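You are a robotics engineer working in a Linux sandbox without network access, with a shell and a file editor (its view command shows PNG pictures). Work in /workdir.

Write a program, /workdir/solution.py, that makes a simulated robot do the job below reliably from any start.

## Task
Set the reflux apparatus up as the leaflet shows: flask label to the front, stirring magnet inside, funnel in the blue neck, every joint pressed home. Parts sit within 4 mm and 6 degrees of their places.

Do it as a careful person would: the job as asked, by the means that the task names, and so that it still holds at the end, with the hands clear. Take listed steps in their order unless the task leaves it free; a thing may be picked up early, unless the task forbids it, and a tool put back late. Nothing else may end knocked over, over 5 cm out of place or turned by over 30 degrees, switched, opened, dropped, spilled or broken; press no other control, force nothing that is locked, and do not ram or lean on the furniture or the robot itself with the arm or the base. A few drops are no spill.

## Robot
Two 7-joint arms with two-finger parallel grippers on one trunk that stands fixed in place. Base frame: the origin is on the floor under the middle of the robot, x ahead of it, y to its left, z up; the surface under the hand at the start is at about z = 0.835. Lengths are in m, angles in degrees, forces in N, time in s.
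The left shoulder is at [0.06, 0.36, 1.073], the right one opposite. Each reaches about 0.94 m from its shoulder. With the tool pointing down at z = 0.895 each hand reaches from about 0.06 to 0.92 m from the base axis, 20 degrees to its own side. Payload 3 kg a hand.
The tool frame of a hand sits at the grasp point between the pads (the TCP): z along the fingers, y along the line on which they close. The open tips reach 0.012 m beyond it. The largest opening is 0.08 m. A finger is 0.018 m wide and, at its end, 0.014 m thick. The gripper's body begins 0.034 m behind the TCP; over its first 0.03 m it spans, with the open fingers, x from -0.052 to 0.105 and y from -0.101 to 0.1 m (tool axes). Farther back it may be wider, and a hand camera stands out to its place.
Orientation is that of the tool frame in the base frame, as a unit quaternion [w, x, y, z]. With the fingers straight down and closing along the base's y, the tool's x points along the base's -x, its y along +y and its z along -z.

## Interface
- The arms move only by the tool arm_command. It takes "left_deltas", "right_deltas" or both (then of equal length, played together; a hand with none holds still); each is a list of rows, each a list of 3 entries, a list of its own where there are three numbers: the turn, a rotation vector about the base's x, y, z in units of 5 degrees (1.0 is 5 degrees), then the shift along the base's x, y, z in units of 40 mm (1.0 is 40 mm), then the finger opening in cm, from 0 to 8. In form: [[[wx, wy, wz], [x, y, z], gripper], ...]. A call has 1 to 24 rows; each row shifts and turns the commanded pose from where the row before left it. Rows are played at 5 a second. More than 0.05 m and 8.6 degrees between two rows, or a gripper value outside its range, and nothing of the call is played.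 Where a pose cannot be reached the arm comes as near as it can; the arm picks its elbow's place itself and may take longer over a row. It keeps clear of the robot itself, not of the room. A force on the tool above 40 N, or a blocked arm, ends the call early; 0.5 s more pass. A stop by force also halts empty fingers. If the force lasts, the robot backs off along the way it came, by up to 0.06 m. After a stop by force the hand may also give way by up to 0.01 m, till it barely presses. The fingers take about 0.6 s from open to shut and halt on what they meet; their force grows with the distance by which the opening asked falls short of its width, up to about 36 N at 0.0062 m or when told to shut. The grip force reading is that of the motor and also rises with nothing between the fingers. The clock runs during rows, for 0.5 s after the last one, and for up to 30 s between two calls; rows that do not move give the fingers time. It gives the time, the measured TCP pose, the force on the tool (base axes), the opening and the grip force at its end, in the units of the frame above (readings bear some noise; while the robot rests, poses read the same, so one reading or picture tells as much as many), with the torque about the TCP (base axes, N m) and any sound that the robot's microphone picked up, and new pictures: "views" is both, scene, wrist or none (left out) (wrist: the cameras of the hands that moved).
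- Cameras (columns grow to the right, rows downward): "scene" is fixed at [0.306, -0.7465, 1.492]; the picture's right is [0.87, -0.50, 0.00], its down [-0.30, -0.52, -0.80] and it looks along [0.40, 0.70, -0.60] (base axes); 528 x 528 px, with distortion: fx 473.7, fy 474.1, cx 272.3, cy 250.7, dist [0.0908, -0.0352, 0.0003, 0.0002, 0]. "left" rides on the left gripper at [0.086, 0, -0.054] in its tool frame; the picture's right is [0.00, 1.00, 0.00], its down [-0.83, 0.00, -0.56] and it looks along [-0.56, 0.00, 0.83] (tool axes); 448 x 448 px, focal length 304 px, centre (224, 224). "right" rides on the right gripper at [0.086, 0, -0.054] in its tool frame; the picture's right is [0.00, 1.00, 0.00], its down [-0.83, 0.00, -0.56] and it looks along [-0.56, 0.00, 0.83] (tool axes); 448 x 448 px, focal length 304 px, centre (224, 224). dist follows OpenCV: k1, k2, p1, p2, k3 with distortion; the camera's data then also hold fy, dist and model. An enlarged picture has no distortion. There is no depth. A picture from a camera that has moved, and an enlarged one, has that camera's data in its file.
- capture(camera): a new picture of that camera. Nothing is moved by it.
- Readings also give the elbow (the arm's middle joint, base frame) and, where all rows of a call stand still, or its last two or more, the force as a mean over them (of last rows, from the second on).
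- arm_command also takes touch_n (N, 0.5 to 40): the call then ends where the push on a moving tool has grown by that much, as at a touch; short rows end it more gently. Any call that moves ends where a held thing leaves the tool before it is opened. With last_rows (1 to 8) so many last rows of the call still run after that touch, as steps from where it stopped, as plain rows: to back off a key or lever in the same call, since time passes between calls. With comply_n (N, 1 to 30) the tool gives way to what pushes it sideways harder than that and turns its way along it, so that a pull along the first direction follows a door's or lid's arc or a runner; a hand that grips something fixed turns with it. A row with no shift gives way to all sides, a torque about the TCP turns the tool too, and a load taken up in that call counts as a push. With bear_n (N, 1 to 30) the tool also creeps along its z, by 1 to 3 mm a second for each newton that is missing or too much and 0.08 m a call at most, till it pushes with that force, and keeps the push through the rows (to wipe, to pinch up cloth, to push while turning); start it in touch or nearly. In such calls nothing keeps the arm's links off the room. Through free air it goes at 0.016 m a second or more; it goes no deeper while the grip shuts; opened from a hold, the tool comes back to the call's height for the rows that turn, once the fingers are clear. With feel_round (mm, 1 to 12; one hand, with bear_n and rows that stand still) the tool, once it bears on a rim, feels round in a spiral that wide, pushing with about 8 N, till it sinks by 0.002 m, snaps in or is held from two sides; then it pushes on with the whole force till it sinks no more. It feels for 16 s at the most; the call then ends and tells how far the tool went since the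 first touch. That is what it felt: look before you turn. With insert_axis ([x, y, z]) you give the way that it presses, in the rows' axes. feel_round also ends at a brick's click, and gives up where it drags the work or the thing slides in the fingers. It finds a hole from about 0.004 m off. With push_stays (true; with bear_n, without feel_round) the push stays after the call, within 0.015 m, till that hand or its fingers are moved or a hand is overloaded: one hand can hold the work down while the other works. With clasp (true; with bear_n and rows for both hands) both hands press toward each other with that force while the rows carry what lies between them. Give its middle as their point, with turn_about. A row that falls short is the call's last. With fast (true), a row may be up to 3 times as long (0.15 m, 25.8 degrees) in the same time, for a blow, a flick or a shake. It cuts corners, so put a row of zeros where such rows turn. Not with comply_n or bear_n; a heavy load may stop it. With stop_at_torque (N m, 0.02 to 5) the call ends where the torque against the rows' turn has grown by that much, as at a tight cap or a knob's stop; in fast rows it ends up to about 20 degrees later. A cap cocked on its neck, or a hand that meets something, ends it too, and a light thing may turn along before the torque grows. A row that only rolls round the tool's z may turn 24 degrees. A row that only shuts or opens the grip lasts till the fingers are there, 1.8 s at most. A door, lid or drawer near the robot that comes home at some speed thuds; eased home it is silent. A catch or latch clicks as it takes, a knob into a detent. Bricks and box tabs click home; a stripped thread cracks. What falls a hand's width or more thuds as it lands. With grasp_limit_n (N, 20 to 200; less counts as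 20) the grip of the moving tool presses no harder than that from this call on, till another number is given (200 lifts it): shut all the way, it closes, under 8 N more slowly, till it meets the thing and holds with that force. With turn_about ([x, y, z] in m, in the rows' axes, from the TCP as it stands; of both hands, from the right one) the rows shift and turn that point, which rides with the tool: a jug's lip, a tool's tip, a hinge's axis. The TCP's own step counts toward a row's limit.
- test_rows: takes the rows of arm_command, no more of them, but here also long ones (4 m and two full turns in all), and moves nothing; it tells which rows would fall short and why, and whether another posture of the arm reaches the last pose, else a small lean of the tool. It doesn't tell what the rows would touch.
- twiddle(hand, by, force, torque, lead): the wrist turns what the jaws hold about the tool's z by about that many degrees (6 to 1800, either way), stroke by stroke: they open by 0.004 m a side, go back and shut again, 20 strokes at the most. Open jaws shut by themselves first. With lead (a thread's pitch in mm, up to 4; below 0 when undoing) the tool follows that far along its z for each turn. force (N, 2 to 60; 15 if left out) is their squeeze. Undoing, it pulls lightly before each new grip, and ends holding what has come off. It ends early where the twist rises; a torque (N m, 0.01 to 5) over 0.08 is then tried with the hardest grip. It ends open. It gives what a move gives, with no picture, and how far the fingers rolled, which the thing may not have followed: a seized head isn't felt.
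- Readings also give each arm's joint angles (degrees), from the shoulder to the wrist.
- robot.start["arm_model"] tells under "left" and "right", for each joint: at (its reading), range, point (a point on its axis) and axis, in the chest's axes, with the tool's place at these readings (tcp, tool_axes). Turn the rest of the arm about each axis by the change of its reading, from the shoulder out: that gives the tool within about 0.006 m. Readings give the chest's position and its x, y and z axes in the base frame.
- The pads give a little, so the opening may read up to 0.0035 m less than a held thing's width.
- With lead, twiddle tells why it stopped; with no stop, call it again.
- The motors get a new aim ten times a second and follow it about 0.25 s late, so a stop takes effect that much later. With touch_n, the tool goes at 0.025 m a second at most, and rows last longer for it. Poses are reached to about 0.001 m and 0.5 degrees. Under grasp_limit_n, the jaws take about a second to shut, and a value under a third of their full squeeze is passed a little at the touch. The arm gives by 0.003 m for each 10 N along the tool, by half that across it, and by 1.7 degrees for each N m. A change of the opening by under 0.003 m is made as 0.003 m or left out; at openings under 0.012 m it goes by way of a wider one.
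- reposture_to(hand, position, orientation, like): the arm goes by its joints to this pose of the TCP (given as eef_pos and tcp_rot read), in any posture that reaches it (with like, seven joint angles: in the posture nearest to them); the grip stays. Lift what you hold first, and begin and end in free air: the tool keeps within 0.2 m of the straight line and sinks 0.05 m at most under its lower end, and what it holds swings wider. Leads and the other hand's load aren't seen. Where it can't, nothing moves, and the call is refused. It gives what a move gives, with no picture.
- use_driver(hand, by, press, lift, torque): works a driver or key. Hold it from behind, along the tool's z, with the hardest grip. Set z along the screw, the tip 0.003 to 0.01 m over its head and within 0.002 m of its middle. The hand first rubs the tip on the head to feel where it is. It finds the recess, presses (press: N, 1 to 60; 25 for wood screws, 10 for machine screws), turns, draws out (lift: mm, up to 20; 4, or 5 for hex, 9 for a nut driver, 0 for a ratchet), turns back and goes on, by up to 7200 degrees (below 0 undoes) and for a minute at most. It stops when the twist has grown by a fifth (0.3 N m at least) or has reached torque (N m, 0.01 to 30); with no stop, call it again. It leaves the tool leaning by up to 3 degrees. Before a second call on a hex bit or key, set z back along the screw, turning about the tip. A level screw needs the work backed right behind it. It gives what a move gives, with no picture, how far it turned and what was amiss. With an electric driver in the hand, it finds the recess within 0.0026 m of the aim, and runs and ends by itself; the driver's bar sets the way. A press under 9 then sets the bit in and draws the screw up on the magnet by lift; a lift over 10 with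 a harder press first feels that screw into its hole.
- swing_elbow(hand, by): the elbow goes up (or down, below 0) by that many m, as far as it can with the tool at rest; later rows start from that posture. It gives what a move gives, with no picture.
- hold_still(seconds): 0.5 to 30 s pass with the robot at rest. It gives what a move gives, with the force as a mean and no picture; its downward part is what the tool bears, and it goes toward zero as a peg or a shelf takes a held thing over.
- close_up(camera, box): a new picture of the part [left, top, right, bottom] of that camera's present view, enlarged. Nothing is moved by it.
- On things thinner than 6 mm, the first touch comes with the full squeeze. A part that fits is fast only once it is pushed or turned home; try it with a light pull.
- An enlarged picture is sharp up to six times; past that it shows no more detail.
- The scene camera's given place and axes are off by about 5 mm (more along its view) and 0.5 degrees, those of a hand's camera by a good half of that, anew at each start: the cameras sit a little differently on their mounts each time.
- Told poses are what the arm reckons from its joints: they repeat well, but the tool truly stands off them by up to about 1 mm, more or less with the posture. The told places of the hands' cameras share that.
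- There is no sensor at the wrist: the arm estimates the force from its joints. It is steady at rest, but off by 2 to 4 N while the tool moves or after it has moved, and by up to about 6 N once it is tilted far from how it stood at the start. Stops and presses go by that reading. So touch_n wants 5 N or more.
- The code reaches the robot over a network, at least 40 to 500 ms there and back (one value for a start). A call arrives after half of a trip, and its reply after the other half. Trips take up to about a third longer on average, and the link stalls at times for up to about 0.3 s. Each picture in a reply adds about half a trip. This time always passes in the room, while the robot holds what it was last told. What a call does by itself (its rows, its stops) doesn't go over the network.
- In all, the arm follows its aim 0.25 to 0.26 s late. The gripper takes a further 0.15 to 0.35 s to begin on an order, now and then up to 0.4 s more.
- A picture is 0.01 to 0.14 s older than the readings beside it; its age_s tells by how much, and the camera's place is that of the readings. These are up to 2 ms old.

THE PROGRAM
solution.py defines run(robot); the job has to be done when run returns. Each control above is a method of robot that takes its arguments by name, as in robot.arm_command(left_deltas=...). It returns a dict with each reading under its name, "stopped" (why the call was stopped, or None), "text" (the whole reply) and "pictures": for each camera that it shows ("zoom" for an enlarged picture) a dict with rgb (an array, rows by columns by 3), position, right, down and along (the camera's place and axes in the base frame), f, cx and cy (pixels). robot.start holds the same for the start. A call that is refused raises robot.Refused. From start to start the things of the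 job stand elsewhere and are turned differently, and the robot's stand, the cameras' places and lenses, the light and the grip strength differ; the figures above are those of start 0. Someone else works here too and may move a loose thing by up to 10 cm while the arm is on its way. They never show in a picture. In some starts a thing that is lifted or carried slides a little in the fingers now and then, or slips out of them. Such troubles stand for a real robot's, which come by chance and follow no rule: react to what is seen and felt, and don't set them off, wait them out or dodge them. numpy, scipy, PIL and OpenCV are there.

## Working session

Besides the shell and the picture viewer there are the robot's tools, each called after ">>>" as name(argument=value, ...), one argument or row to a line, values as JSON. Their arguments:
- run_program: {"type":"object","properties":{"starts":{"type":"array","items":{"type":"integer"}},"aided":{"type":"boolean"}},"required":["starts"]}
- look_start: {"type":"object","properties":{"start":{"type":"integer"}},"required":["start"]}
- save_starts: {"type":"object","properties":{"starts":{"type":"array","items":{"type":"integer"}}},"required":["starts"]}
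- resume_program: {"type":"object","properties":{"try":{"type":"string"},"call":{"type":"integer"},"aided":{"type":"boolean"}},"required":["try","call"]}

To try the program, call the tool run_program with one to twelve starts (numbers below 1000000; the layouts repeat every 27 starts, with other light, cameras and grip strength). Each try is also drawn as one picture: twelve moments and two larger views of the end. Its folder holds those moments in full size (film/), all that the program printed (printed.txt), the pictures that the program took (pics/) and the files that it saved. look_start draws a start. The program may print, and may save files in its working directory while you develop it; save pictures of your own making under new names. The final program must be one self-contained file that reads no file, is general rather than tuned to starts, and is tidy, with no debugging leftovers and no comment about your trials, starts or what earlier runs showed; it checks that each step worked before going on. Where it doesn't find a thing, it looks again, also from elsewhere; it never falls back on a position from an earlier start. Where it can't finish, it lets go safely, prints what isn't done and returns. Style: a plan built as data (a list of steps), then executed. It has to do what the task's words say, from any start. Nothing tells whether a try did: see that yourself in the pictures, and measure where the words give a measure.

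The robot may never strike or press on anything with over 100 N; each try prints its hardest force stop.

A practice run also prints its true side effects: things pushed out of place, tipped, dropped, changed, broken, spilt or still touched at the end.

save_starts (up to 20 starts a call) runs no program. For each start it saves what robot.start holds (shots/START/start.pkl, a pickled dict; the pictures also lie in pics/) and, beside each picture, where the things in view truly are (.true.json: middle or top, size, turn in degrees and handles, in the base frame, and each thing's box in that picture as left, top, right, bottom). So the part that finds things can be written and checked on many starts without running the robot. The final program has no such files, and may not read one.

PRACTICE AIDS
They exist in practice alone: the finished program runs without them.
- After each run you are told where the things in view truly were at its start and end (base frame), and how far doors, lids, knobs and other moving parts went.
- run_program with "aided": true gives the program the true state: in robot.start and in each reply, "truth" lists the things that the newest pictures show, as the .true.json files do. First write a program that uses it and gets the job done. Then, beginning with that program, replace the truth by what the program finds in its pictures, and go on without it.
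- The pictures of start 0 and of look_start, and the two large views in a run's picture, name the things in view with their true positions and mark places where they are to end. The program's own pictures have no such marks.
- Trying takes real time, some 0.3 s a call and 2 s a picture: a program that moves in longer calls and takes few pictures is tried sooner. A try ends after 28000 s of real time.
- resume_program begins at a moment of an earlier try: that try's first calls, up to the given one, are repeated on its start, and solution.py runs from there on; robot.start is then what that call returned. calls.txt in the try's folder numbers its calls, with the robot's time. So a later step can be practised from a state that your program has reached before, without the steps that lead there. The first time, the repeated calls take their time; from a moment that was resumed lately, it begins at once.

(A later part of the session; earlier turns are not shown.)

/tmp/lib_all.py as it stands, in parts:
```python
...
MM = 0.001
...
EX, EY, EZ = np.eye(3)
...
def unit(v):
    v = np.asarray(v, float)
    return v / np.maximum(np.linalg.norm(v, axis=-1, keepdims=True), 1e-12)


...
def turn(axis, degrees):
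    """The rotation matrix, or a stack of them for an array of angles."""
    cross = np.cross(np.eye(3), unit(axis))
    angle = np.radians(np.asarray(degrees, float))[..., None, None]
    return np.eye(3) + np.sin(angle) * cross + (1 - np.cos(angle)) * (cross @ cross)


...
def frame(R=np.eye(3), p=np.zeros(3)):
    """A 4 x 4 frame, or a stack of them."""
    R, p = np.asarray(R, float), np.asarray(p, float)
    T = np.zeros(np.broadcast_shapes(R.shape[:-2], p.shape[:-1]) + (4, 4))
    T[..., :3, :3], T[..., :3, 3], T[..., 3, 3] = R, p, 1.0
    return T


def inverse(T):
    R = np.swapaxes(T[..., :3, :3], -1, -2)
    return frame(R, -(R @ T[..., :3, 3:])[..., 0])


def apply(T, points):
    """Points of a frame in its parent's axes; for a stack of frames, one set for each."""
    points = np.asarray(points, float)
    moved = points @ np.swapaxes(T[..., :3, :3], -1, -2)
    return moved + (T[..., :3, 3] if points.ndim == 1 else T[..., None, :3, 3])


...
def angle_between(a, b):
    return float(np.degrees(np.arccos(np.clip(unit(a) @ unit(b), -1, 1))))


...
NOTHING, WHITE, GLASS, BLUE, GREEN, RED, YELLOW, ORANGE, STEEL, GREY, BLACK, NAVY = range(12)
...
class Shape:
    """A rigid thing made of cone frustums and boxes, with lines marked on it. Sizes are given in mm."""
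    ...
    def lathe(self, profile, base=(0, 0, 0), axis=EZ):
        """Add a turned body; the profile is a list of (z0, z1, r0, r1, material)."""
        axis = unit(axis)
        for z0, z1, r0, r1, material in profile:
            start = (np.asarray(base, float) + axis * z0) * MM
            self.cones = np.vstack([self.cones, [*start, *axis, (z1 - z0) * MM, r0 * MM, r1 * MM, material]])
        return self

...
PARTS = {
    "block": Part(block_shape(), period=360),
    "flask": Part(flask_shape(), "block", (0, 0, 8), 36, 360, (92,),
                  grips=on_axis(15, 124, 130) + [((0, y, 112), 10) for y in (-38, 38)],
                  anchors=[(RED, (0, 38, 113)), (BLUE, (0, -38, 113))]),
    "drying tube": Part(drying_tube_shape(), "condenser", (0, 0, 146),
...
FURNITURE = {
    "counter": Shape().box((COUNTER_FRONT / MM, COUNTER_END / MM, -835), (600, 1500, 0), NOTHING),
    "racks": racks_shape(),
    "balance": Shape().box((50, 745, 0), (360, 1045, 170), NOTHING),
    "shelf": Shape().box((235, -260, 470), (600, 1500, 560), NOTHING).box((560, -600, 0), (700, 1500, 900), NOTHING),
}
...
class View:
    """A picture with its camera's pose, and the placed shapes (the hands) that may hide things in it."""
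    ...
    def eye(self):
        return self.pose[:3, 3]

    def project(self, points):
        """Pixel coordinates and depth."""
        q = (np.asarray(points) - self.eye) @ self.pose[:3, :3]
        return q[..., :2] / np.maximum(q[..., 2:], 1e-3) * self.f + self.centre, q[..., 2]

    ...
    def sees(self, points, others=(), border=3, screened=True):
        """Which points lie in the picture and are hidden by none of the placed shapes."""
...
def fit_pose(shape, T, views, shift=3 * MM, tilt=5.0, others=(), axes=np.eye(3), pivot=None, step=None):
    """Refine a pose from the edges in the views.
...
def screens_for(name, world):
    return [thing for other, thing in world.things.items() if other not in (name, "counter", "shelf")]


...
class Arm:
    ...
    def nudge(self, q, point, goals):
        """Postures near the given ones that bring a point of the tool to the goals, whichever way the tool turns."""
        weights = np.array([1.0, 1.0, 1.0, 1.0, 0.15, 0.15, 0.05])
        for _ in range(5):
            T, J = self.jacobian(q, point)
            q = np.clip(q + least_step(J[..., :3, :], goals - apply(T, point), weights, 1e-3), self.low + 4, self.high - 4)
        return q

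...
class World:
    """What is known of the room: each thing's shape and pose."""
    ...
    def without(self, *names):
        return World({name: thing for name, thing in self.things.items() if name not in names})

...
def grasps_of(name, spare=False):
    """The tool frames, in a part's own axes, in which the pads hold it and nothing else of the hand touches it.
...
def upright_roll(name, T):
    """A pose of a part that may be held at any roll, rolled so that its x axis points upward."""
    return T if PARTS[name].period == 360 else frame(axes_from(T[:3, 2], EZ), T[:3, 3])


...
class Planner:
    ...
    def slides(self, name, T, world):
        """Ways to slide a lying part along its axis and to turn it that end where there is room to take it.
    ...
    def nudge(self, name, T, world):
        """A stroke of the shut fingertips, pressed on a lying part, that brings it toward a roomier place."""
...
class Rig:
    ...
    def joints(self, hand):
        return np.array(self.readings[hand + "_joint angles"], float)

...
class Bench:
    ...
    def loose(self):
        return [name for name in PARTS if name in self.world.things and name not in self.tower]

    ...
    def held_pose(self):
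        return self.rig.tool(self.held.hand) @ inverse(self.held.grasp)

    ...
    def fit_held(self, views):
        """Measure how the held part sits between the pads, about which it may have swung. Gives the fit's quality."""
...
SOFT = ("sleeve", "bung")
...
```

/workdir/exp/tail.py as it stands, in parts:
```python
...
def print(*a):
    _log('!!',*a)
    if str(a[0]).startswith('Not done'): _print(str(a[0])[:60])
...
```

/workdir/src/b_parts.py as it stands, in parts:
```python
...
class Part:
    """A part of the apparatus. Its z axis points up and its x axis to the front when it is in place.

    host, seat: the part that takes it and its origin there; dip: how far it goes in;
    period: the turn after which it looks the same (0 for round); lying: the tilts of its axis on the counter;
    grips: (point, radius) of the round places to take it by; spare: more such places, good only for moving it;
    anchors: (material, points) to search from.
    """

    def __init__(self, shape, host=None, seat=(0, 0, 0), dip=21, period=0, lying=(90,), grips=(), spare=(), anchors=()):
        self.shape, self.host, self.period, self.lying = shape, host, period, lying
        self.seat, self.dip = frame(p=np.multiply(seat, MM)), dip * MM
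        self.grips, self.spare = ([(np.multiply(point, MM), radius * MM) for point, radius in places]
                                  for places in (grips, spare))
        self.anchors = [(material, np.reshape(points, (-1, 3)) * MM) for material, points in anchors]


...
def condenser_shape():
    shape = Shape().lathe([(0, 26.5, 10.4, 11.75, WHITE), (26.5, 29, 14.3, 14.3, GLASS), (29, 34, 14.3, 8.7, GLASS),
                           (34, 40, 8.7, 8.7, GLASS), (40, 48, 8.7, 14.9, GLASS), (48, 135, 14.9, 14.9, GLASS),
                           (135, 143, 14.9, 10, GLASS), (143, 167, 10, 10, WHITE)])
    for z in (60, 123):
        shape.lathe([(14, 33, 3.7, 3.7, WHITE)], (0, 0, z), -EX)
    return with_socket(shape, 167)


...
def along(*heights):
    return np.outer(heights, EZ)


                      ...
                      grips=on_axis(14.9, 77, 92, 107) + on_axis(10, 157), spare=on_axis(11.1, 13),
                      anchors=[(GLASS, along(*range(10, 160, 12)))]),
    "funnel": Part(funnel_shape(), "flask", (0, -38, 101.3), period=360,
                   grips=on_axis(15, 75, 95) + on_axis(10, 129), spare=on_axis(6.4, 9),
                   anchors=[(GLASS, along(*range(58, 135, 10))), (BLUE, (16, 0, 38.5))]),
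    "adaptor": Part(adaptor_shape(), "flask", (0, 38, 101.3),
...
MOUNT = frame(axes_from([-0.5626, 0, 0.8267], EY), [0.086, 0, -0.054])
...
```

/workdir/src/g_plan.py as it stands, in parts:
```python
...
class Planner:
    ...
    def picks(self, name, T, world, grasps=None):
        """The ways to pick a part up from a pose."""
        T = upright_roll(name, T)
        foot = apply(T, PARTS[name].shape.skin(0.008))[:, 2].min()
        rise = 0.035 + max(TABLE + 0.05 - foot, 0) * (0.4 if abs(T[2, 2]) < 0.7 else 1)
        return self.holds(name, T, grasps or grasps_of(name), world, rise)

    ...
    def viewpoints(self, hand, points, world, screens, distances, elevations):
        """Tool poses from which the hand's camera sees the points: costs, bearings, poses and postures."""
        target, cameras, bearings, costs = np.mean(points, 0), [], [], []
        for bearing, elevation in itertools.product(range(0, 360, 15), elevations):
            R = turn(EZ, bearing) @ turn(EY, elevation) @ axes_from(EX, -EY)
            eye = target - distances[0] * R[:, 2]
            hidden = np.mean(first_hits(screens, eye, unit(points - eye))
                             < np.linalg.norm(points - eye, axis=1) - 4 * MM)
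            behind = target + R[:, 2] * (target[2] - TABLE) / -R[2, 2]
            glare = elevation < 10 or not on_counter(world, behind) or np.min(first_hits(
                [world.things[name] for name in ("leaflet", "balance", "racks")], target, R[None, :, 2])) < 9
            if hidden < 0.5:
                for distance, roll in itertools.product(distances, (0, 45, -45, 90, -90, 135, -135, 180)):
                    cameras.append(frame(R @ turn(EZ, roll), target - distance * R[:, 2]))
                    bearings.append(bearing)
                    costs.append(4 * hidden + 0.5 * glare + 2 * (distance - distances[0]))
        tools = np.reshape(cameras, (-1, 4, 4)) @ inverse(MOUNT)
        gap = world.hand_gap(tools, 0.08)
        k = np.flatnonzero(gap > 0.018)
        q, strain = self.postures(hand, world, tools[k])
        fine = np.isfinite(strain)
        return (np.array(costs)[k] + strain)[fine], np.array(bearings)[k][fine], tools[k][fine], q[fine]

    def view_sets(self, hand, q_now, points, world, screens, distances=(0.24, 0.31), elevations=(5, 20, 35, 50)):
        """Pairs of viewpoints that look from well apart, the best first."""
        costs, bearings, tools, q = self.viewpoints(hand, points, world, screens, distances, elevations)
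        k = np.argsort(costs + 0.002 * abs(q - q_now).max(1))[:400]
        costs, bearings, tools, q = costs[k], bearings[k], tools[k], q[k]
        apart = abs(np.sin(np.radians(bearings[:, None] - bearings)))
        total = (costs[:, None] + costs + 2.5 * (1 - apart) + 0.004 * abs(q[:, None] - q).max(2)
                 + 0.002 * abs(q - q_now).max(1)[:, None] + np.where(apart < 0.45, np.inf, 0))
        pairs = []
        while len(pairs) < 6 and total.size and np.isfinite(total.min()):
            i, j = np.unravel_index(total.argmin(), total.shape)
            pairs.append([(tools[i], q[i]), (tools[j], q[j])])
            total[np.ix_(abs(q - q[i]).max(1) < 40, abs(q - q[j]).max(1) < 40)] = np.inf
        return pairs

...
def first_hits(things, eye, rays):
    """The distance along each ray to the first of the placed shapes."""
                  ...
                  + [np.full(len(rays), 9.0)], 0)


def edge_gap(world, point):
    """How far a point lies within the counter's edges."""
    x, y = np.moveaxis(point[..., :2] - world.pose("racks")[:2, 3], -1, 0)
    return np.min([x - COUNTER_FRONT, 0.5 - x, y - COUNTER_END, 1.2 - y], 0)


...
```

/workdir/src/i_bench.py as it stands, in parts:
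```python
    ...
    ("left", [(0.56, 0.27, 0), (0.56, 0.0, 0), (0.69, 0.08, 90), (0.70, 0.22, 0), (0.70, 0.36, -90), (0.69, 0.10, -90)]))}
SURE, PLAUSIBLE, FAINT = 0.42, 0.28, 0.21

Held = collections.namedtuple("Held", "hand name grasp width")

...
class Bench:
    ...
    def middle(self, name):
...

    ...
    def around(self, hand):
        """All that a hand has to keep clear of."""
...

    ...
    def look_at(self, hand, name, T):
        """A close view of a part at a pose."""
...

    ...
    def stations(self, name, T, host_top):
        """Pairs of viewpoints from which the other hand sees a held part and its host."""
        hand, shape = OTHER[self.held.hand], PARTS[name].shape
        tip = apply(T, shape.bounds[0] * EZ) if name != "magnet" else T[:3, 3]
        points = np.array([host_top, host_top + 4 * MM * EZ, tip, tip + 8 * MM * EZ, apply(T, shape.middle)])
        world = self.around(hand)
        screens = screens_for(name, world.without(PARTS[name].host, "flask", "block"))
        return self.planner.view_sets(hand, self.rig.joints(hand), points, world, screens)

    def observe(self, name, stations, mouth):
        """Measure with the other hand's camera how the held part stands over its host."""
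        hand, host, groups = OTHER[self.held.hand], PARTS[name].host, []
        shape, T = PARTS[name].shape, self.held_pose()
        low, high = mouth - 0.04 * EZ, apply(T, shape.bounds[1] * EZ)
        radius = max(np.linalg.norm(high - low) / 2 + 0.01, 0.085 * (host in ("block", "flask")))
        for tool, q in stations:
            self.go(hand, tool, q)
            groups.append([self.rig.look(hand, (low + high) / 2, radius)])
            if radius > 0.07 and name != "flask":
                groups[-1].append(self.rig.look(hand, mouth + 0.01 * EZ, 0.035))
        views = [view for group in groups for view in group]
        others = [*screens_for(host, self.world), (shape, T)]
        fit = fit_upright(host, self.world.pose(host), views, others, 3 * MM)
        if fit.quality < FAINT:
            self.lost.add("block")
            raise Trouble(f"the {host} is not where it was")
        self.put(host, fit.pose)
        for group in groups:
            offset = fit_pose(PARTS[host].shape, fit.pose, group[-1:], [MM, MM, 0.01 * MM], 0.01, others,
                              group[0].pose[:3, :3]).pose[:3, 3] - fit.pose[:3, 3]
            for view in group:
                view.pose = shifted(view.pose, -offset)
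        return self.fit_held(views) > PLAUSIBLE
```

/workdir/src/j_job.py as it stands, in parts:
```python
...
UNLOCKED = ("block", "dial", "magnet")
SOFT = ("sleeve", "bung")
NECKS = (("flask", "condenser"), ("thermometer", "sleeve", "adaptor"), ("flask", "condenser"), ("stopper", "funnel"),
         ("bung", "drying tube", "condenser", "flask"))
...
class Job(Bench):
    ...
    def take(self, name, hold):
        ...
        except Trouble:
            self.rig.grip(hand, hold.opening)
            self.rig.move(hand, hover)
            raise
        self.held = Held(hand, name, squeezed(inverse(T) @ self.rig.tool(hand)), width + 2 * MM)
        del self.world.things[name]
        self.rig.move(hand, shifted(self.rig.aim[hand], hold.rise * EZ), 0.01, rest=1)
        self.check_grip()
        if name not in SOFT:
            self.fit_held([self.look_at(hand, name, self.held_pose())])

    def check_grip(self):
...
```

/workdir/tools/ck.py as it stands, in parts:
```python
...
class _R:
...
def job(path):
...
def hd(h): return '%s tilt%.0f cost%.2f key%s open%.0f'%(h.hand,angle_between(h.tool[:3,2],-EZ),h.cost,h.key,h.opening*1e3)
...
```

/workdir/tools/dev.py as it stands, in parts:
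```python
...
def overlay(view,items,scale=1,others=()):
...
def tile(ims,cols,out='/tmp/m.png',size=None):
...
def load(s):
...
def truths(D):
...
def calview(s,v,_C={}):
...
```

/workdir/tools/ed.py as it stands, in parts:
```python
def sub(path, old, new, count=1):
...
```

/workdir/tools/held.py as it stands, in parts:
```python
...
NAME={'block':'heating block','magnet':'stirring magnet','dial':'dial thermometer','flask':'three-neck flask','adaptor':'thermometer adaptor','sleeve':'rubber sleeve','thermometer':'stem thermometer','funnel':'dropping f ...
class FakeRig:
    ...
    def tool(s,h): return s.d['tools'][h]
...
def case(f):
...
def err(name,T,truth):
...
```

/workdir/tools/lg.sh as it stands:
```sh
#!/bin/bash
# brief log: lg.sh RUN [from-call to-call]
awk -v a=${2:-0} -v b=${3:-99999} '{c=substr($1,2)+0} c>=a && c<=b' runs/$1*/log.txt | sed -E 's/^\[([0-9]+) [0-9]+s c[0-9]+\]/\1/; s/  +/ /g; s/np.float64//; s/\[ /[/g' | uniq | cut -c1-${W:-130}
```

View /tmp/m.png

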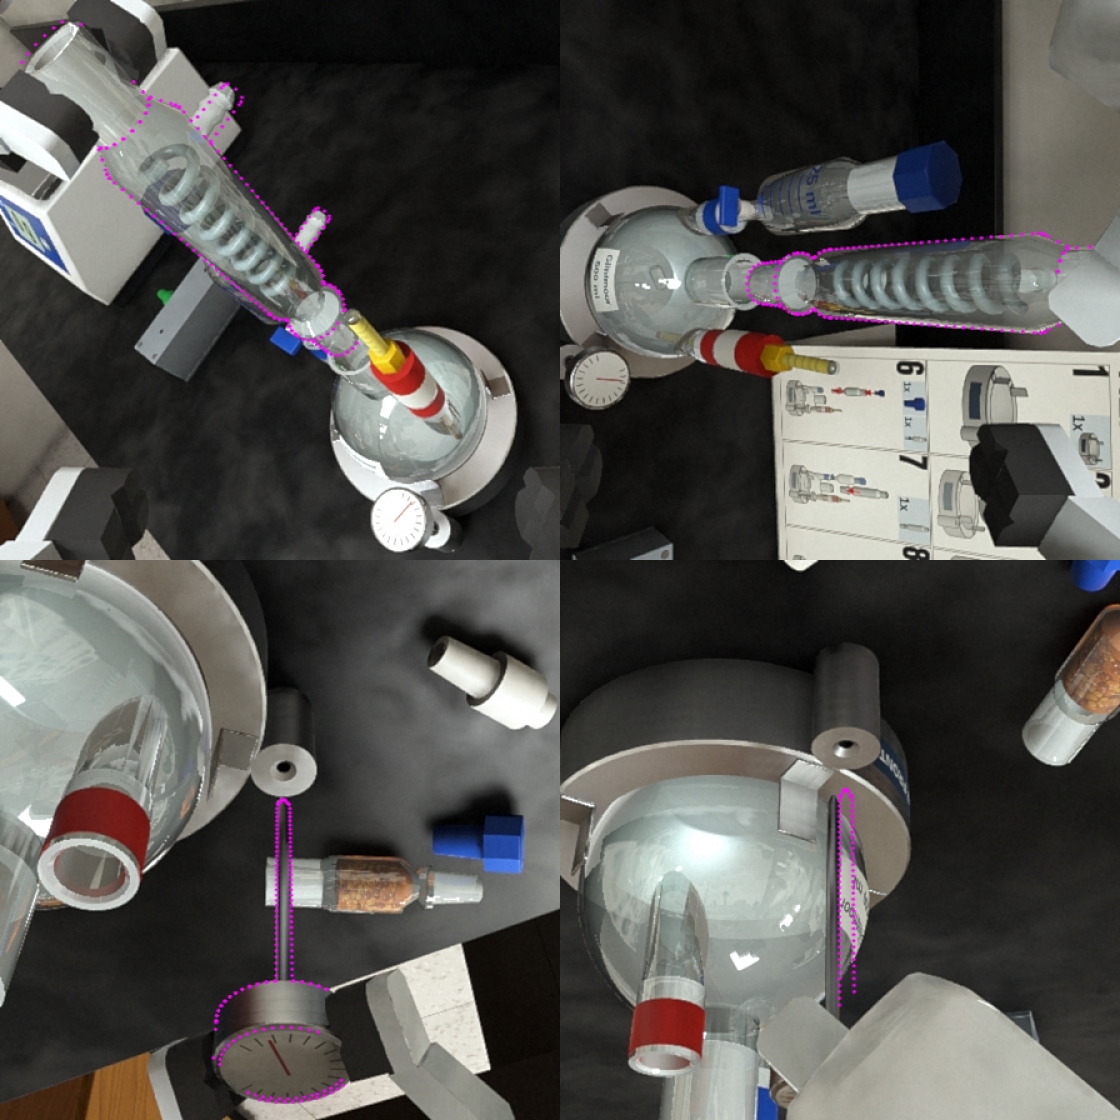

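```bash
cd /workdir && cat > /tmp/t3.py <<'EOF'
exec(open('/workdir/tools/held.py').read())
own={}
for f in sorted(glob.glob('/workdir/runs/019_start*/dump/*held*')):
    b,views,truth=case(f);n=b.held.name;h=b.held.hand;tool=b.rig.tool(h)
    if len(views)==1: own[n]=(views[0],tool,f.split('/')[3]);continue
    if n in SOFT or n not in own or own[n][2]!=f.split('/')[3] or n=='flask': continue
    v=copy.copy(own[n][0]);M=tool@inverse(own[n][1]);v.pose=M@v.pose;v.screens=[(s,M@T) for s,T in v.screens]
    H=b.held;b.fit_held(views);e0=err(n,b.held_pose(),truth);b.held=H
    w=b.world;b.world=World({});q=b.fit_held(views+[v]);T=b.held_pose();e1=err(n,T,truth);b.world=w
    T2=fit_pose(PARTS[n].shape,T,views,0.7*MM,0.3,screens_for(n,w),pivot=np.zeros(3)).pose
    print(f.split('/')[3][9:],n[:7],e0,'| q%.2f'%q,e1,'|',err(n,T2,truth),((T2-T)[:3,3]*1e3).round(1))
EOF
OMP_NUM_THREADS=1 python3 -W ignore /tmp/t3.py | sort -k2,2 -s | sed 's/  */ /g; s/\[ /[/g; s/tilt/t/g'
```

```text
0 adaptor e[0 -1 0] t-0(1) | q0.87 e[0 0 0] t+0(1) | e[0 -1 0] t-0(1) [-0.1 -0. -0. ]
11 adaptor e[0 -1 0] t-1(1) | q0.63 e[0 -1 0] t-0(1) | e[0 -1 0] t-0(1) [0.1 0. 0. ]
5 adaptor e[-1 0 0] t+1(1) | q0.59 e[0 0 0] t+1(1) | e[-1 0 0] t+1(1) [-0. -0.1 -0. ]
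5 condens e[0 -2 1] t+0(0) yaw-4 | q0.61 e[0 -1 1] t+0(0) yaw+1 | e[0 -1 1] t+0(0) yaw+1 [-0. 0. -0.2]
5 condens e[0 -1 1] t+0(0) yaw-4 | q0.60 e[0 -1 1] t+0(0) yaw-3 | e[0 -1 1] t+0(0) yaw-3 [-0.1 -0. -0.1]
0 dial e[0 -1 1] t+0(2) | q0.76 e[0 -1 1] t+0(2) | e[0 -1 1] t+0(2) [0. 0. 0.1]
11 dial e[1 -1 1] t-1(1) | q0.56 e[0 0 1] t-1(1) | e[1 -1 1] t-1(1) [0. -0.1 -0. ]
5 dial e[-4 2 -3] t+0(0) | q0.57 e[-1 0 2] t+1(0) | e[-1 0 0] t+0(0) [-0.3 -0.3 -1.9]
5 dial e[-4 1 -3] t+0(0) | q0.59 e[0 0 -1] t+0(0) | e[0 -1 0] t+0(0) [-0.1 -0.3 0.3]
5 drying e[-1 0 3] t+1(1) | q0.44 e[-1 0 3] t+0(1) | e[-1 0 4] t+0(1) [-0.5 0.2 0.5]
11 funnel e[0 0 1] t-0(1) yaw-2 | q0.55 e[0 0 1] t-0(1) yaw-2 | e[0 0 1] t-0(1) yaw-2 [-0.1 0.2 0.2]
11 funnel e[0 0 1] t+0(0) yaw+1 | q0.52 e[0 0 1] t+0(0) yaw+1 | e[0 0 1] t+0(0) yaw+1 [-0.2 0.2 0.2]
5 funnel e[0 -1 0] t+0(0) yaw+2 | q0.61 e[0 -1 0] t+0(0) yaw+2 | e[0 -1 0] t+0(0) yaw+2 [-0.1 0. -0. ]
5 funnel e[0 0 0] t+0(0) yaw+1 | q0.65 e[0 0 0] t+0(0) yaw+1 | e[0 0 0] t+0(0) yaw+1 [-0. -0. -0.]
0 magnet e[0 0 0] t+82(7) | q0.83 e[0 0 0] t+84(7) | e[0 0 0] t+83(7) [-0.1 0.5 0.3]
0 magnet e[0 1 1] t+85(7) | q0.82 e[0 1 0] t+85(7) | e[0 1 1] t+85(7) [0.1 0.7 0.3]
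0 magnet e[0 1 0] t+83(7) | q0.75 e[0 1 0] t+83(7) | e[0 1 0] t+83(7) [-0. 0.1 0. ]
11 magnet e[-1 0 1] t+85(4) | q0.71 e[0 0 0] t+79(4) | e[0 0 0] t+79(4) [-0. 0.2 0.2]
5 magnet e[0 0 0] t+82(8) | q0.76 e[0 -1 0] t+83(8) | e[0 -1 0] t+83(8) [-0.1 0.2 0.1]
5 stopper e[0 0 1] t-0(4) | q0.66 e[0 0 1] t-0(4) | e[0 0 1] t-0(4) [-0. -0. 0.]
5 stopper e[0 0 0] t+1(0) | q0.66 e[-1 0 0] t+1(0) | e[-1 0 0] t+1(0) [-0. 0. 0.1]
11 thermom e[0 0 0] t+1(0) | q0.60 e[0 0 1] t+1(0) | e[0 0 0] t+1(0) [0.1 -0.1 -0.8]
5 thermom e[0 0 0] t-0(1) | q0.74 e[0 0 0] t-0(1) | e[0 0 0] t-0(1) [-0.1 0. -0. ]
5 thermom e[0 -1 0] t+0(0) | q0.71 e[0 0 1] t+1(0) | e[0 -1 2] t+0(0) [-0.1 -0.1 1.4]
```

```bash
cd /workdir && cat > /tmp/t2.py <<'EOF'
exec(open('/workdir/tools/held.py').read())
ims=[]
for f,ks in (('019_start5/dump/1083_held_drying_tube.pkl',(0,2)),('019_start5/dump/0967_held_condenser.pkl',(0,)),('019_start5/dump/0988_held_condenser.pkl',(0,))):
    b,views,truth=case('/workdir/runs/'+f);n=b.held.name;b.fit_held(views);print(truth[NAME[n]])
    ims+=[overlay(views[k],[(PARTS[n].shape,b.held_pose())],2,screens_for(n,b.world)) for k in ks]
tile(ims,2,size=600)
EOF
OMP_NUM_THREADS=1 python3 -W ignore /tmp/t2.py
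```

```text
{'name': 'drying tube', 'centre': [0.751, 0.02, 1.177], 'size': [0.024, 0.024, 0.091], 'yaw': -118.0, 'tilt': 1, 'foot_top_z': [1.131, 1.222]}
{'name': 'coil condenser', 'centre': [0.782, -0.152, 1.004], 'size': [0.03, 0.048, 0.167], 'yaw': -8.0, 'tilt': 0, 'foot_top_z': [0.921, 1.088]}
{'name': 'coil condenser', 'centre': [0.761, 0.022, 1.076], 'size': [0.03, 0.048, 0.167], 'yaw': -94.0, 'tilt': 0, 'foot_top_z': [0.993, 1.16]}
```

View /tmp/m.png

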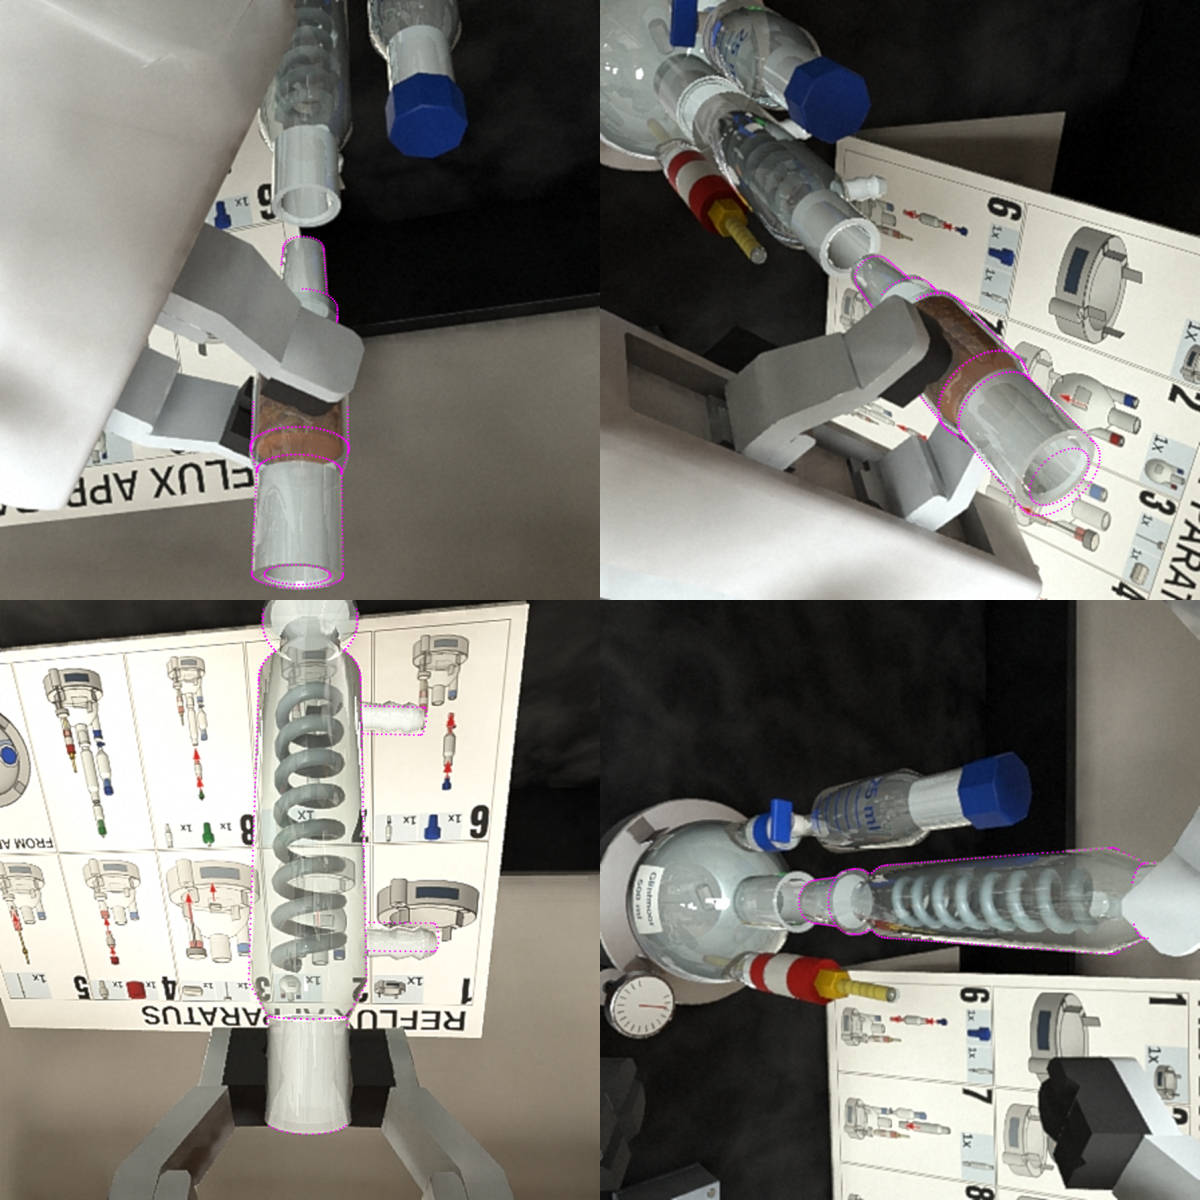

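```bash
cd /workdir && sed -n 30,60p tools/dev.py; cat > /tmp/t4.py <<'EOF'
exec(open('/workdir/tools/held.py').read())
body=copy.copy(PARTS['condenser'].shape);body=Shape();body.cones=PARTS['condenser'].shape.cones[:-2];body.marks=PARTS['condenser'].shape.marks
res=[]
for s in range(12):
    D=load(s);t=truths(D).get('coil condenser')
    if not t or t['tilt']>2: continue
    views=[calview(s,v) for v in D if v.get('pic') is not None or True]
    R=turn(EZ,t['yaw']-90);T=frame(R,np.array(t['centre'])-R@PARTS['condenser'].shape.middle)
    views=[v for v in views if v.sees(np.array([t['centre']]),border=30)[0] and np.linalg.norm(v.eye-t['centre'])<0.45]
    f=fit_pose(body,T,views,1*MM,[.3,.3,.01],[(FURNITURE['racks'],np.eye(4))]);T=f.pose
    out=[]
    for z in (60,123):
        n=Shape().lathe([(16,33,3.7,3.7,WHITE)],(0,0,z),-EX)
        g=fit_pose(n,T,views,1*MM,0.01,[(body,T)]);out.append((inverse(T)@g.pose)[:3,3]*1e3)
    print(s,len(views),'q%.2f'%f.quality,np.array(out).round(1).ravel());res.append(np.ravel(out))
print(np.median(res,0))
EOF
OMP_NUM_THREADS=1 python3 -W ignore /tmp/t4.py
```

```text
    if not _C: _C.update(pickle.load(open('/workdir/tools/cal12.pkl','rb')))
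    c=_C[s];k=int(v['cam']=='left'); w=View(v);w.told=frame(w.told_axes,v['position'])
    R=w.told[:3,:3]@Rotation.from_rotvec(c['rot'][k]*1e-3).as_matrix()
    P=(w.told@inverse(_MOUNT))[:3,3]-c['off'][k]+(k-.5)*c['lr']*1e-3+[0,0,0.00075]
    w.pose=frame(R,P-R@c['pc'][k]); return w
def unwrap(view,T,zr,rr,k=6):
    z=T[:3,2];mid=T[:3,3]+z*np.mean(zr)*MM;s=unit(np.cross(z,view.eye-mid))
    Z,Rr=np.meshgrid(np.arange(zr[0]*k,zr[1]*k)/k+.5/k,np.arange(-rr*k,rr*k)/k+.5/k)
    im=sample(view.rgb,view.project(T[:3,3]+Z[...,None]*MM*z+Rr[...,None]*MM*s)[0]).copy()
    for a in range(0,zr[1],5):
        x=int((a-zr[0])*k); cv2.line(im,(x,0),(x,8 if a%10 else 14),(255,255,0),1)
        if a%10==0:
            cv2.putText(im,str(a),(x+2,24),0,0.4,(255,255,0),1)
        for r in range(-(rr//5)*5,rr,5): im[int((r+rr)*k),min(x,im.shape[1]-1)]=(255,0,255); im[int((r+rr)*k)-1,min(x,im.shape[1]-1)]=(255,0,255)
    cv2.putText(im,'%.0f'%angle_between(z,view.eye-mid),(2,im.shape[0]-4),0,0.4,(0,255,255),1)
    return im
def edge_score(shape,cases,step=0.0015):
    tot=0;n=0
    for views,T in cases:
        e=EdgeProfiles(shape,T,views,T[:3,3],0.5*MM,step,())
        tot+=np.sqrt(e.raw[:,e.BINS]*e.strength[:,e.BINS]).sum();n+=len(e.raw)
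    return tot/n
def tune(make,P,cases,keys=None,rounds=3,span=(1.5,0.6,0.3),step=0.0015,**kw):
    for r in range(rounds):
        sh=make(**P)
        F=[fit_pose(sh,T,views,**kw) for views,T in cases]
        cases[:]=[(c[0],f.pose) for c,f in zip(cases,F)]
        print('q',np.array([f.quality for f in F]))
        for k in keys or P:
            ds=np.linspace(-span[r],span[r],7)
            sc=[edge_score(make(**{**P,k:P[k]+d}),cases,step) for d in ds]
2 7 q0.73 [ 0.7 -0.6 -0.4  0.5 -0.7  2.9]
5 8 q0.68 [ 0.2 -0.2 -0.6  0.  -0.6  2.8]
[ 0.45  -0.362 -0.541  0.249 -0.66   2.807]
```

```bash
cd /workdir && cat > /tmp/t4.py <<'EOF'
exec(open('/workdir/tools/held.py').read())
body=Shape();body.cones=PARTS['condenser'].shape.cones[:-2];body.marks=PARTS['condenser'].shape.marks
res=[]
def meas(tag,views,T,oth=()):
    f=fit_pose(body,T,views,1*MM,[.3,.3,.01],oth,T[:3,:3]);T=f.pose;out=[]
    for z in (59.5,125):
        n=Shape().lathe([(16,33,3.7,3.7,WHITE)],(0,0,z),-EX)
        g=fit_pose(n,T,views,1.2*MM,0.01,[(body,T),*oth]);out+=[*((inverse(T)@g.pose)[:3,3]*1e3),g.quality]
    print(tag,len(views),'q%.2f'%f.quality,np.array(out).round(1));res.append(out)
for f in sorted(glob.glob('/workdir/runs/01[89]_start*/search_*.pkl')):
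    d=pickle.load(open(f,'rb'))
    if len(d['views'])<12: continue
    ck=sorted(glob.glob(os.path.dirname(f)+'/ck_*.pkl'),key=lambda p:int(p.split('_')[-1][:-4]))[1]
    T=pickle.load(open(ck,'rb'))['poses'].get('condenser')
    if T is None: continue
    views=[]
    for rgb,pose,ff,c,tcp,ax in d['views']:
        v=View.__new__(View);v.rgb,v.pose,v.f,v.centre,v.tcp,v.told_axes,v.size,v.screens=rgb,pose,ff,c,tcp,ax,rgb.shape[0],[];views.append(v)
    m=apply(T,PARTS['condenser'].shape.middle)
    meas(f.split('/')[3]+' t%.0f'%angle_between(T[:3,2],EZ),[v for v in views if v.sees(np.array([m]),border=30)[0] and np.linalg.norm(v.eye-m)<0.45],T)
for k in ('0967','1001'):
    b,views,truth=case('/workdir/runs/019_start5/dump/%s_held_condenser.pkl'%k);T=b.held_pose();R=turn(EZ,truth['coil condenser']['yaw']-90)
    meas(k,views,frame(R,truth['coil condenser']['centre']-R@PARTS['condenser'].shape.middle))
print(np.median(res,0))
EOF
OMP_NUM_THREADS=1 python3 -W ignore /tmp/t4.py
```

```text
018_start11 t90 2 q0.80 [-0.1 -0.6 -1.4  1.  -0.  -0.1 -0.6  1. ]
018_start2 t0 4 q0.74 [ 0.6 -0.3 -0.4  0.8  0.5 -0.4  0.5  0.8]
018_start5 t0 5 q0.74 [ 0.3  0.2 -0.7  0.9  0.1 -0.5  1.1  0.8]
018_start5 t0 5 q0.71 [ 0.4  0.1 -0.5  0.9  0.2 -0.5  1.1  0.7]
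018_start5 t0 4 q0.69 [ 0.4  0.2 -0.7  1.   0.1 -1.3  3.1  0.6]
018_start5 t0 5 q0.66 [ 0.4 -0.  -0.3  1.   0.5 -1.2  2.1  0.6]
018_start5 t0 6 q0.69 [ 0.3 -0.  -0.4  0.9  0.4 -0.4  0.3  0.6]
018_start5 t0 4 q0.71 [ 0.3  0.2 -0.6  1.   0.1 -1.   2.5  0.8]
018_start5 t0 4 q0.72 [ 0.9  0.3 -1.   1.  -0.5 -1.1  2.2  0.8]
018_start5 t0 4 q0.71 [ 0.4 -0.  -0.3  1.   0.4 -1.4  2.6  0.8]
018_start5 t0 5 q0.75 [ 0.3 -0.1 -0.1  0.9  0.  -0.8  1.8  0.8]
018_start9 t90 3 q0.89 [ 0.7  0.1 -1.1  1.   0.5  0.2 -0.6  1. ]
019_start0 t90 4 q0.79 [ 1.   0.9 -1.1  1.   0.9  0.9 -0.9  0.9]
019_start11 t90 3 q0.80 [-0.1 -0.4 -1.4  1.   0.1  0.2 -0.5  1. ]
019_start11 t90 2 q0.80 [-0.1 -0.5 -1.4  1.   0.1  0.1 -0.4  1. ]
019_start2 t0 4 q0.74 [ 0.4 -0.4 -0.1  0.8  0.4 -0.4  0.5  0.8]
019_start5 t0 5 q0.66 [ 0.4 -0.1 -0.2  1.   0.3 -1.2  2.   0.7]
0967 1 q0.65 [ 0.2  0.2 -0.8  0.4  0.2 -0.  -0.8  0.5]
1001 4 q0.63 [ 1.   1.  -0.2  1.   0.3 -0.1 -1.2  0.7]
[ 0.389 -0.019 -0.634  0.96   0.231 -0.427  0.519  0.776]
```

```bash
cd /workdir && cat > /tmp/e3.py <<'EOF'
exec(open('/workdir/tools/ed.py').read())
sub('src/b_parts.py','''    for z in (60, 123):
        shape.lathe([(14, 33, 3.7, 3.7, WHITE)], (0, 0, z), -EX)''','''    for z in (58.6, 124.5):
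        shape.lathe([(14, 32.7, 3.7, 3.7, WHITE)], (0, 0, z), -EX)''')
sub('src/i_bench.py','''        points = np.array([host_top, host_top + 4 * MM * EZ, tip, tip + 8 * MM * EZ, apply(T, shape.middle)])
        world = self.around(hand)
        screens = screens_for(name, world.without(PARTS[name].host, "flask", "block"))
        return self.planner.view_sets(hand, self.rig.joints(hand), points, world, screens)''','''        points = np.array([host_top, host_top + 4 * MM * EZ, tip, tip + 8 * MM * EZ, apply(T, shape.middle)])
        world = self.around(hand)
        screens = screens_for(name, world.without(PARTS[name].host, "flask", "block"))
        pointer = None if PARTS[name].pointer is None else (apply(T, PARTS[name].pointer), [*screens, (shape, T)])
        return self.planner.view_sets(hand, self.rig.joints(hand), points, world, screens, pointer)''')
sub('src/i_bench.py','''        return self.fit_held(views) > PLAUSIBLE''','''        if name not in SOFT:
            views.append(self.look_at(self.held.hand, name, T))
        return self.fit_held(views) > PLAUSIBLE''')
sub('src/j_job.py','SOFT = ("sleeve", "bung")\n','')
sub('src/i_bench.py','SURE, PLAUSIBLE, FAINT = 0.42, 0.28, 0.21\n','SURE, PLAUSIBLE, FAINT = 0.42, 0.28, 0.21\nSOFT = ("sleeve", "bung")\n')
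sub('src/g_plan.py','''    def view_sets(self, hand, q_now, points, world, screens, distances=(0.24, 0.31), elevations=(5, 20, 35, 50)):
        """Pairs of viewpoints that look from well apart, the best first."""
        costs, bearings, tools, q = self.viewpoints(hand, points, world, screens, distances, elevations)
''','''    def view_sets(self, hand, q_now, points, world, screens, pointer):
        """Pairs of viewpoints that look from well apart, the best first.

        pointer: None, or one more point that each of them should see, with the things that may hide it.
        """
        costs, bearings, tools, q = self.viewpoints(hand, points, world, screens, (0.24, 0.31), (5, 20, 35, 50))
        if pointer and len(tools):
            costs = costs + 0.8 * hidden(pointer[1], pointer[0], (tools @ MOUNT)[:, :3, 3])
''')
sub('src/g_plan.py','''def edge_gap(world, point):''','''def hidden(things, point, eyes):
    """Whether one of the placed shapes lies between a point and each of the eyes."""
    return first_hits(things, point, unit(eyes - point)) < np.linalg.norm(eyes - point, axis=1)


def edge_gap(world, point):''')
sub('src/g_plan.py','''            hidden = np.mean(first_hits(screens, eye, unit(points - eye))
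                             < np.linalg.norm(points - eye, axis=1) - 4 * MM)''','''            unseen = np.mean(first_hits(screens, eye, unit(points - eye)) < np.linalg.norm(points - eye, axis=1) - 4 * MM)''')
sub('src/g_plan.py','if hidden < 0.5:','if unseen < 0.5:')
sub('src/g_plan.py','4 * hidden + 0.5','4 * unseen + 0.5')
sub('src/b_parts.py','''    anchors: (material, points) to search from.
    """

    def __init__(self, shape, host=None, seat=(0, 0, 0), dip=21, period=0, lying=(90,), grips=(), spare=(), anchors=()):
        self.shape, self.host, self.period, self.lying = shape, host, period, lying
''','''    anchors: (material, points) to search from; pointer: a point just over what shows the part's turn.
    """

    def __init__(self, shape, host=None, seat=(0, 0, 0), dip=21, period=0, lying=(90,), grips=(), spare=(), anchors=(),
                 pointer=None):
        self.shape, self.host, self.period, self.lying = shape, host, period, lying
        self.pointer = pointer and np.multiply(pointer, MM)
''')
sub('src/b_parts.py','anchors=[(GLASS, along(*range(10, 160, 12)))]),','anchors=[(GLASS, along(*range(10, 160, 12)))], pointer=(-27, 0, 63)),')
sub('src/b_parts.py','(BLUE, (16, 0, 38.5))]),','(BLUE, (16, 0, 38.5))], pointer=(16, 0, 42)),')
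EOF
python3 /tmp/e3.py; OMP_NUM_THREADS=1 python3 -W ignore /tmp/t3.py | grep cond; cat > /tmp/t5.py <<'EOF'
exec(open('/workdir/tools/ck.py').read())
j=job('019_start5/ck_1110.pkl');T=j.world.pose('bung');print(j.middle('bung'),T[:3,2],j.world.pose('racks')[:3,3])
h=j.planner.picks('bung',T,j.world)
for x in h[:3]: print(hd(x),(x.tool@MOUNT)[:3,3]-j.world.pose('racks')[:3,3],hidden(screens_for('bung',j.world),j.middle('bung'),(x.tool@MOUNT)[None,:3,3]))
EOF
OMP_NUM_THREADS=1 python3 -W ignore /tmp/t5.py; W=150 tools/lg.sh 019_start5 1110 1145; python3 - <<'EOF'
import json,glob
for f in sorted(glob.glob('/workdir/shots/5/*.true.json')+glob.glob('/workdir/shots/5/pics/*.true.json'))[:3]:
    d=json.load(open(f))
    for t in (d if isinstance(d,list) else d.get('things',[])):
        if 'bal' in t['name']: print(t)
EOF
```

```text
5 condens e[ 0 -1  1] tilt+0(0) yaw-1 | q0.64 e[ 0 -1  1] tilt+0(0) yaw-2 | e[ 0 -1  1] tilt+0(0) yaw-2 [-0.   0.  -0.2]
5 condens e[0 0 1] tilt+0(0) yaw-0 | q0.64 e[0 0 1] tilt+0(0) yaw-0 | e[0 0 1] tilt+0(0) yaw-0 [-0.1 -0.  -0. ]
[0.73  0.378 0.846] [ 0.013 -1.    -0.002] [ 0.625 -0.29   0.835]
left tilt0 cost0.47 key(False, 79, 0) open41 [0.107 0.572 0.071] [ True]
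left tilt0 cost0.47 key(False, 124, 0) open41 [0.107 0.568 0.071] [ True]
left tilt0 cost0.48 key(False, 34, 0) open41 [0.107 0.575 0.071] [ True]
1110 STEP bung into the drying tube
1110 take bung left tilt0 cost0.52 key(False, 123, 0) open41
1129 refit bung q0.58 0.2mm 0.1d err[0 0 1]
1131 refit bung q0.59 0.3mm 0.2d err[0 0 0]
1133 refit bung q0.00 0.5mm 0.5d 
1133 !! Trouble the bung is not where it was
{'name': 'bench balance tare key', 'centre': [0.703, 0.521, 0.939], 'handles': [[0.702, 0.521, 0.94]], 'moves': 'slides', 'axis': [0.88, 0.0, -0.47], 'now': -0.0, 'shut_open': [0.0, 0.002], 'box': [437, 210, 448, 221]}
{'name': 'bench balance tare key', 'centre': [0.703, 0.521, 0.939], 'handles': [[0.702, 0.521, 0.94]], 'moves': 'slides', 'axis': [0.88, 0.0, -0.47], 'now': -0.0, 'shut_open': [0.0, 0.002]}
{'name': 'bench balance tare key', 'centre': [0.703, 0.521, 0.939], 'handles': [[0.702, 0.521, 0.94]], 'moves': 'slides', 'axis': [0.88, 0.0, -0.47], 'now': -0.0, 'shut_open': [0.0, 0.002]}
```

```bash
cd /workdir && W=150 tools/lg.sh 019_start11 633 700 | head -12; cat > /tmp/t5.py <<'EOF'
exec(open('/workdir/tools/ck.py').read())
j=job('019_start11/ck_633.pkl');n='stopper';T=j.world.pose(n);r=j.world.pose('racks')[:3,3]
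print(j.middle(n)-r,T[:3,2],j.world.pose('block')[:3,3]-r,{k:(j.middle(k)-r).round(3) for k in j.loose()})
T=upright_roll(n,T)
for w,tag in ((j.world,'all'),(j.world.without(*j.tower),'no tower'),(j.world.without(*j.loose()),'no loose')):
    for sp in (False,True):
        h=j.planner.picks(n,T,w,grasps_of(n,sp));print(tag,sp,len(h),h and hd(h[0]))
print(len(list(j.planner.slides(n,T,j.world))),j.planner.nudge(n,T,j.world))
EOF
OMP_NUM_THREADS=1 python3 -W ignore /tmp/t5.py; ls runs/019_start11/ runs/019_start11/film
```

```text
633 STEP stopper into the funnel
633 !! Trouble the fingers cannot get at the stopper
633 !! Not done, because the fingers cannot get at the stopper: stopper into the funnel; condenser into the middle neck; drying tube onto the condense
641 END real 1099s
[0.057 0.072 0.02 ] [ 0.273 -0.486 -0.831] [0.013 0.259 0.001] {'drying tube': array([ 0.198, -0.071,  0.012]), 'bung': array([ 0.201, -0.021,  0.011]), 'stopper': array([0.057, 0.072, 0.02 ]), 'condenser': array([0.197, 0.29 , 0.012])}
all False 0 []
all True 0 []
no tower False 0 []
no tower True 0 []
no loose False 0 []
no loose True 0 []
680 None
runs/019_start11/:
calls.txt
ck_0.pkl
ck_106.pkl
ck_173.pkl
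ck_234.pkl
ck_290.pkl
ck_335.pkl
ck_398.pkl
ck_464.pkl
ck_539.pkl
ck_633.pkl
ck_641.pkl
dump
film
film.png
log.txt
ov
pics
printed.txt
search_106.pkl
search_39.pkl
solution.py
sub_106.pkl
sub_126.pkl
sub_139.pkl
sub_159.pkl
sub_173.pkl
sub_185.pkl
sub_234.pkl
sub_254.pkl
sub_290.pkl
sub_310.pkl
sub_335.pkl
sub_355.pkl
sub_398.pkl
sub_406.pkl
sub_423.pkl
sub_464.pkl
sub_483.pkl
sub_539.pkl
sub_564.pkl
sub_633.pkl

runs/019_start11/film:
00_0s.png
01_41s.png
02_94s.png
03_136s.png
04_170s.png
05_270s.png
06_335s.png
07_461s.png
08_573s.png
09_789s.png
10_924s.png
11_1077s.png
```

```bash
cd /workdir && cat > /tmp/t6.py <<'EOF'
exec(open('/workdir/tools/ck.py').read())
j=job('019_start11/ck_633.pkl');n='stopper';T=j.world.pose(n)
d=pickle.load(open('/workdir/runs/019_start11/search_39.pkl','rb'));ims=[]
for rgb,pose,ff,c,tcp,ax in d['views']:
    v=View.__new__(View);v.rgb,v.pose,v.f,v.centre,v.tcp,v.told_axes,v.size,v.screens=rgb,pose,ff,c,tcp,ax,rgb.shape[0],[]
    m=j.middle(n)
    if v.sees(np.array([m]),border=45)[0] and np.linalg.norm(v.eye-m)<0.42:
        u=v.project(m)[0].astype(int);im=overlay(v,[(PARTS[n].shape,T)],4)
        ims.append(im[(u[1]-45)*4:(u[1]+45)*4,(u[0]-45)*4:(u[0]+45)*4])
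tile(ims[:6],3)
import json
for f in sorted(glob.glob('/workdir/shots/11/*.true.json')+glob.glob('/workdir/shots/11/pics/*.true.json'))[:3]:
    d=json.load(open(f))
    for t in (d if isinstance(d,list) else d.get('things',[])):
        if 'stopper' in t['name']: print(t)
print(j.middle(n))
EOF
OMP_NUM_THREADS=1 python3 -W ignore /tmp/t6.py
```

```text
{'name': 'funnel stopper', 'centre': [0.677, -0.226, 0.847], 'size': [0.024, 0.024, 0.035], 'yaw': 105.0, 'tilt': 91, 'foot_top_z': [0.833, 0.861]}
{'name': 'funnel stopper', 'centre': [0.677, -0.226, 0.847], 'size': [0.024, 0.024, 0.035], 'yaw': 105.0, 'tilt': 91, 'foot_top_z': [0.833, 0.861], 'box': [151, 190, 174, 218]}
{'name': 'funnel stopper', 'centre': [0.677, -0.226, 0.847], 'size': [0.024, 0.024, 0.035], 'yaw': 105.0, 'tilt': 91, 'foot_top_z': [0.833, 0.861], 'box': [276, 358, 297, 376]}
[ 0.682 -0.218  0.856]
```

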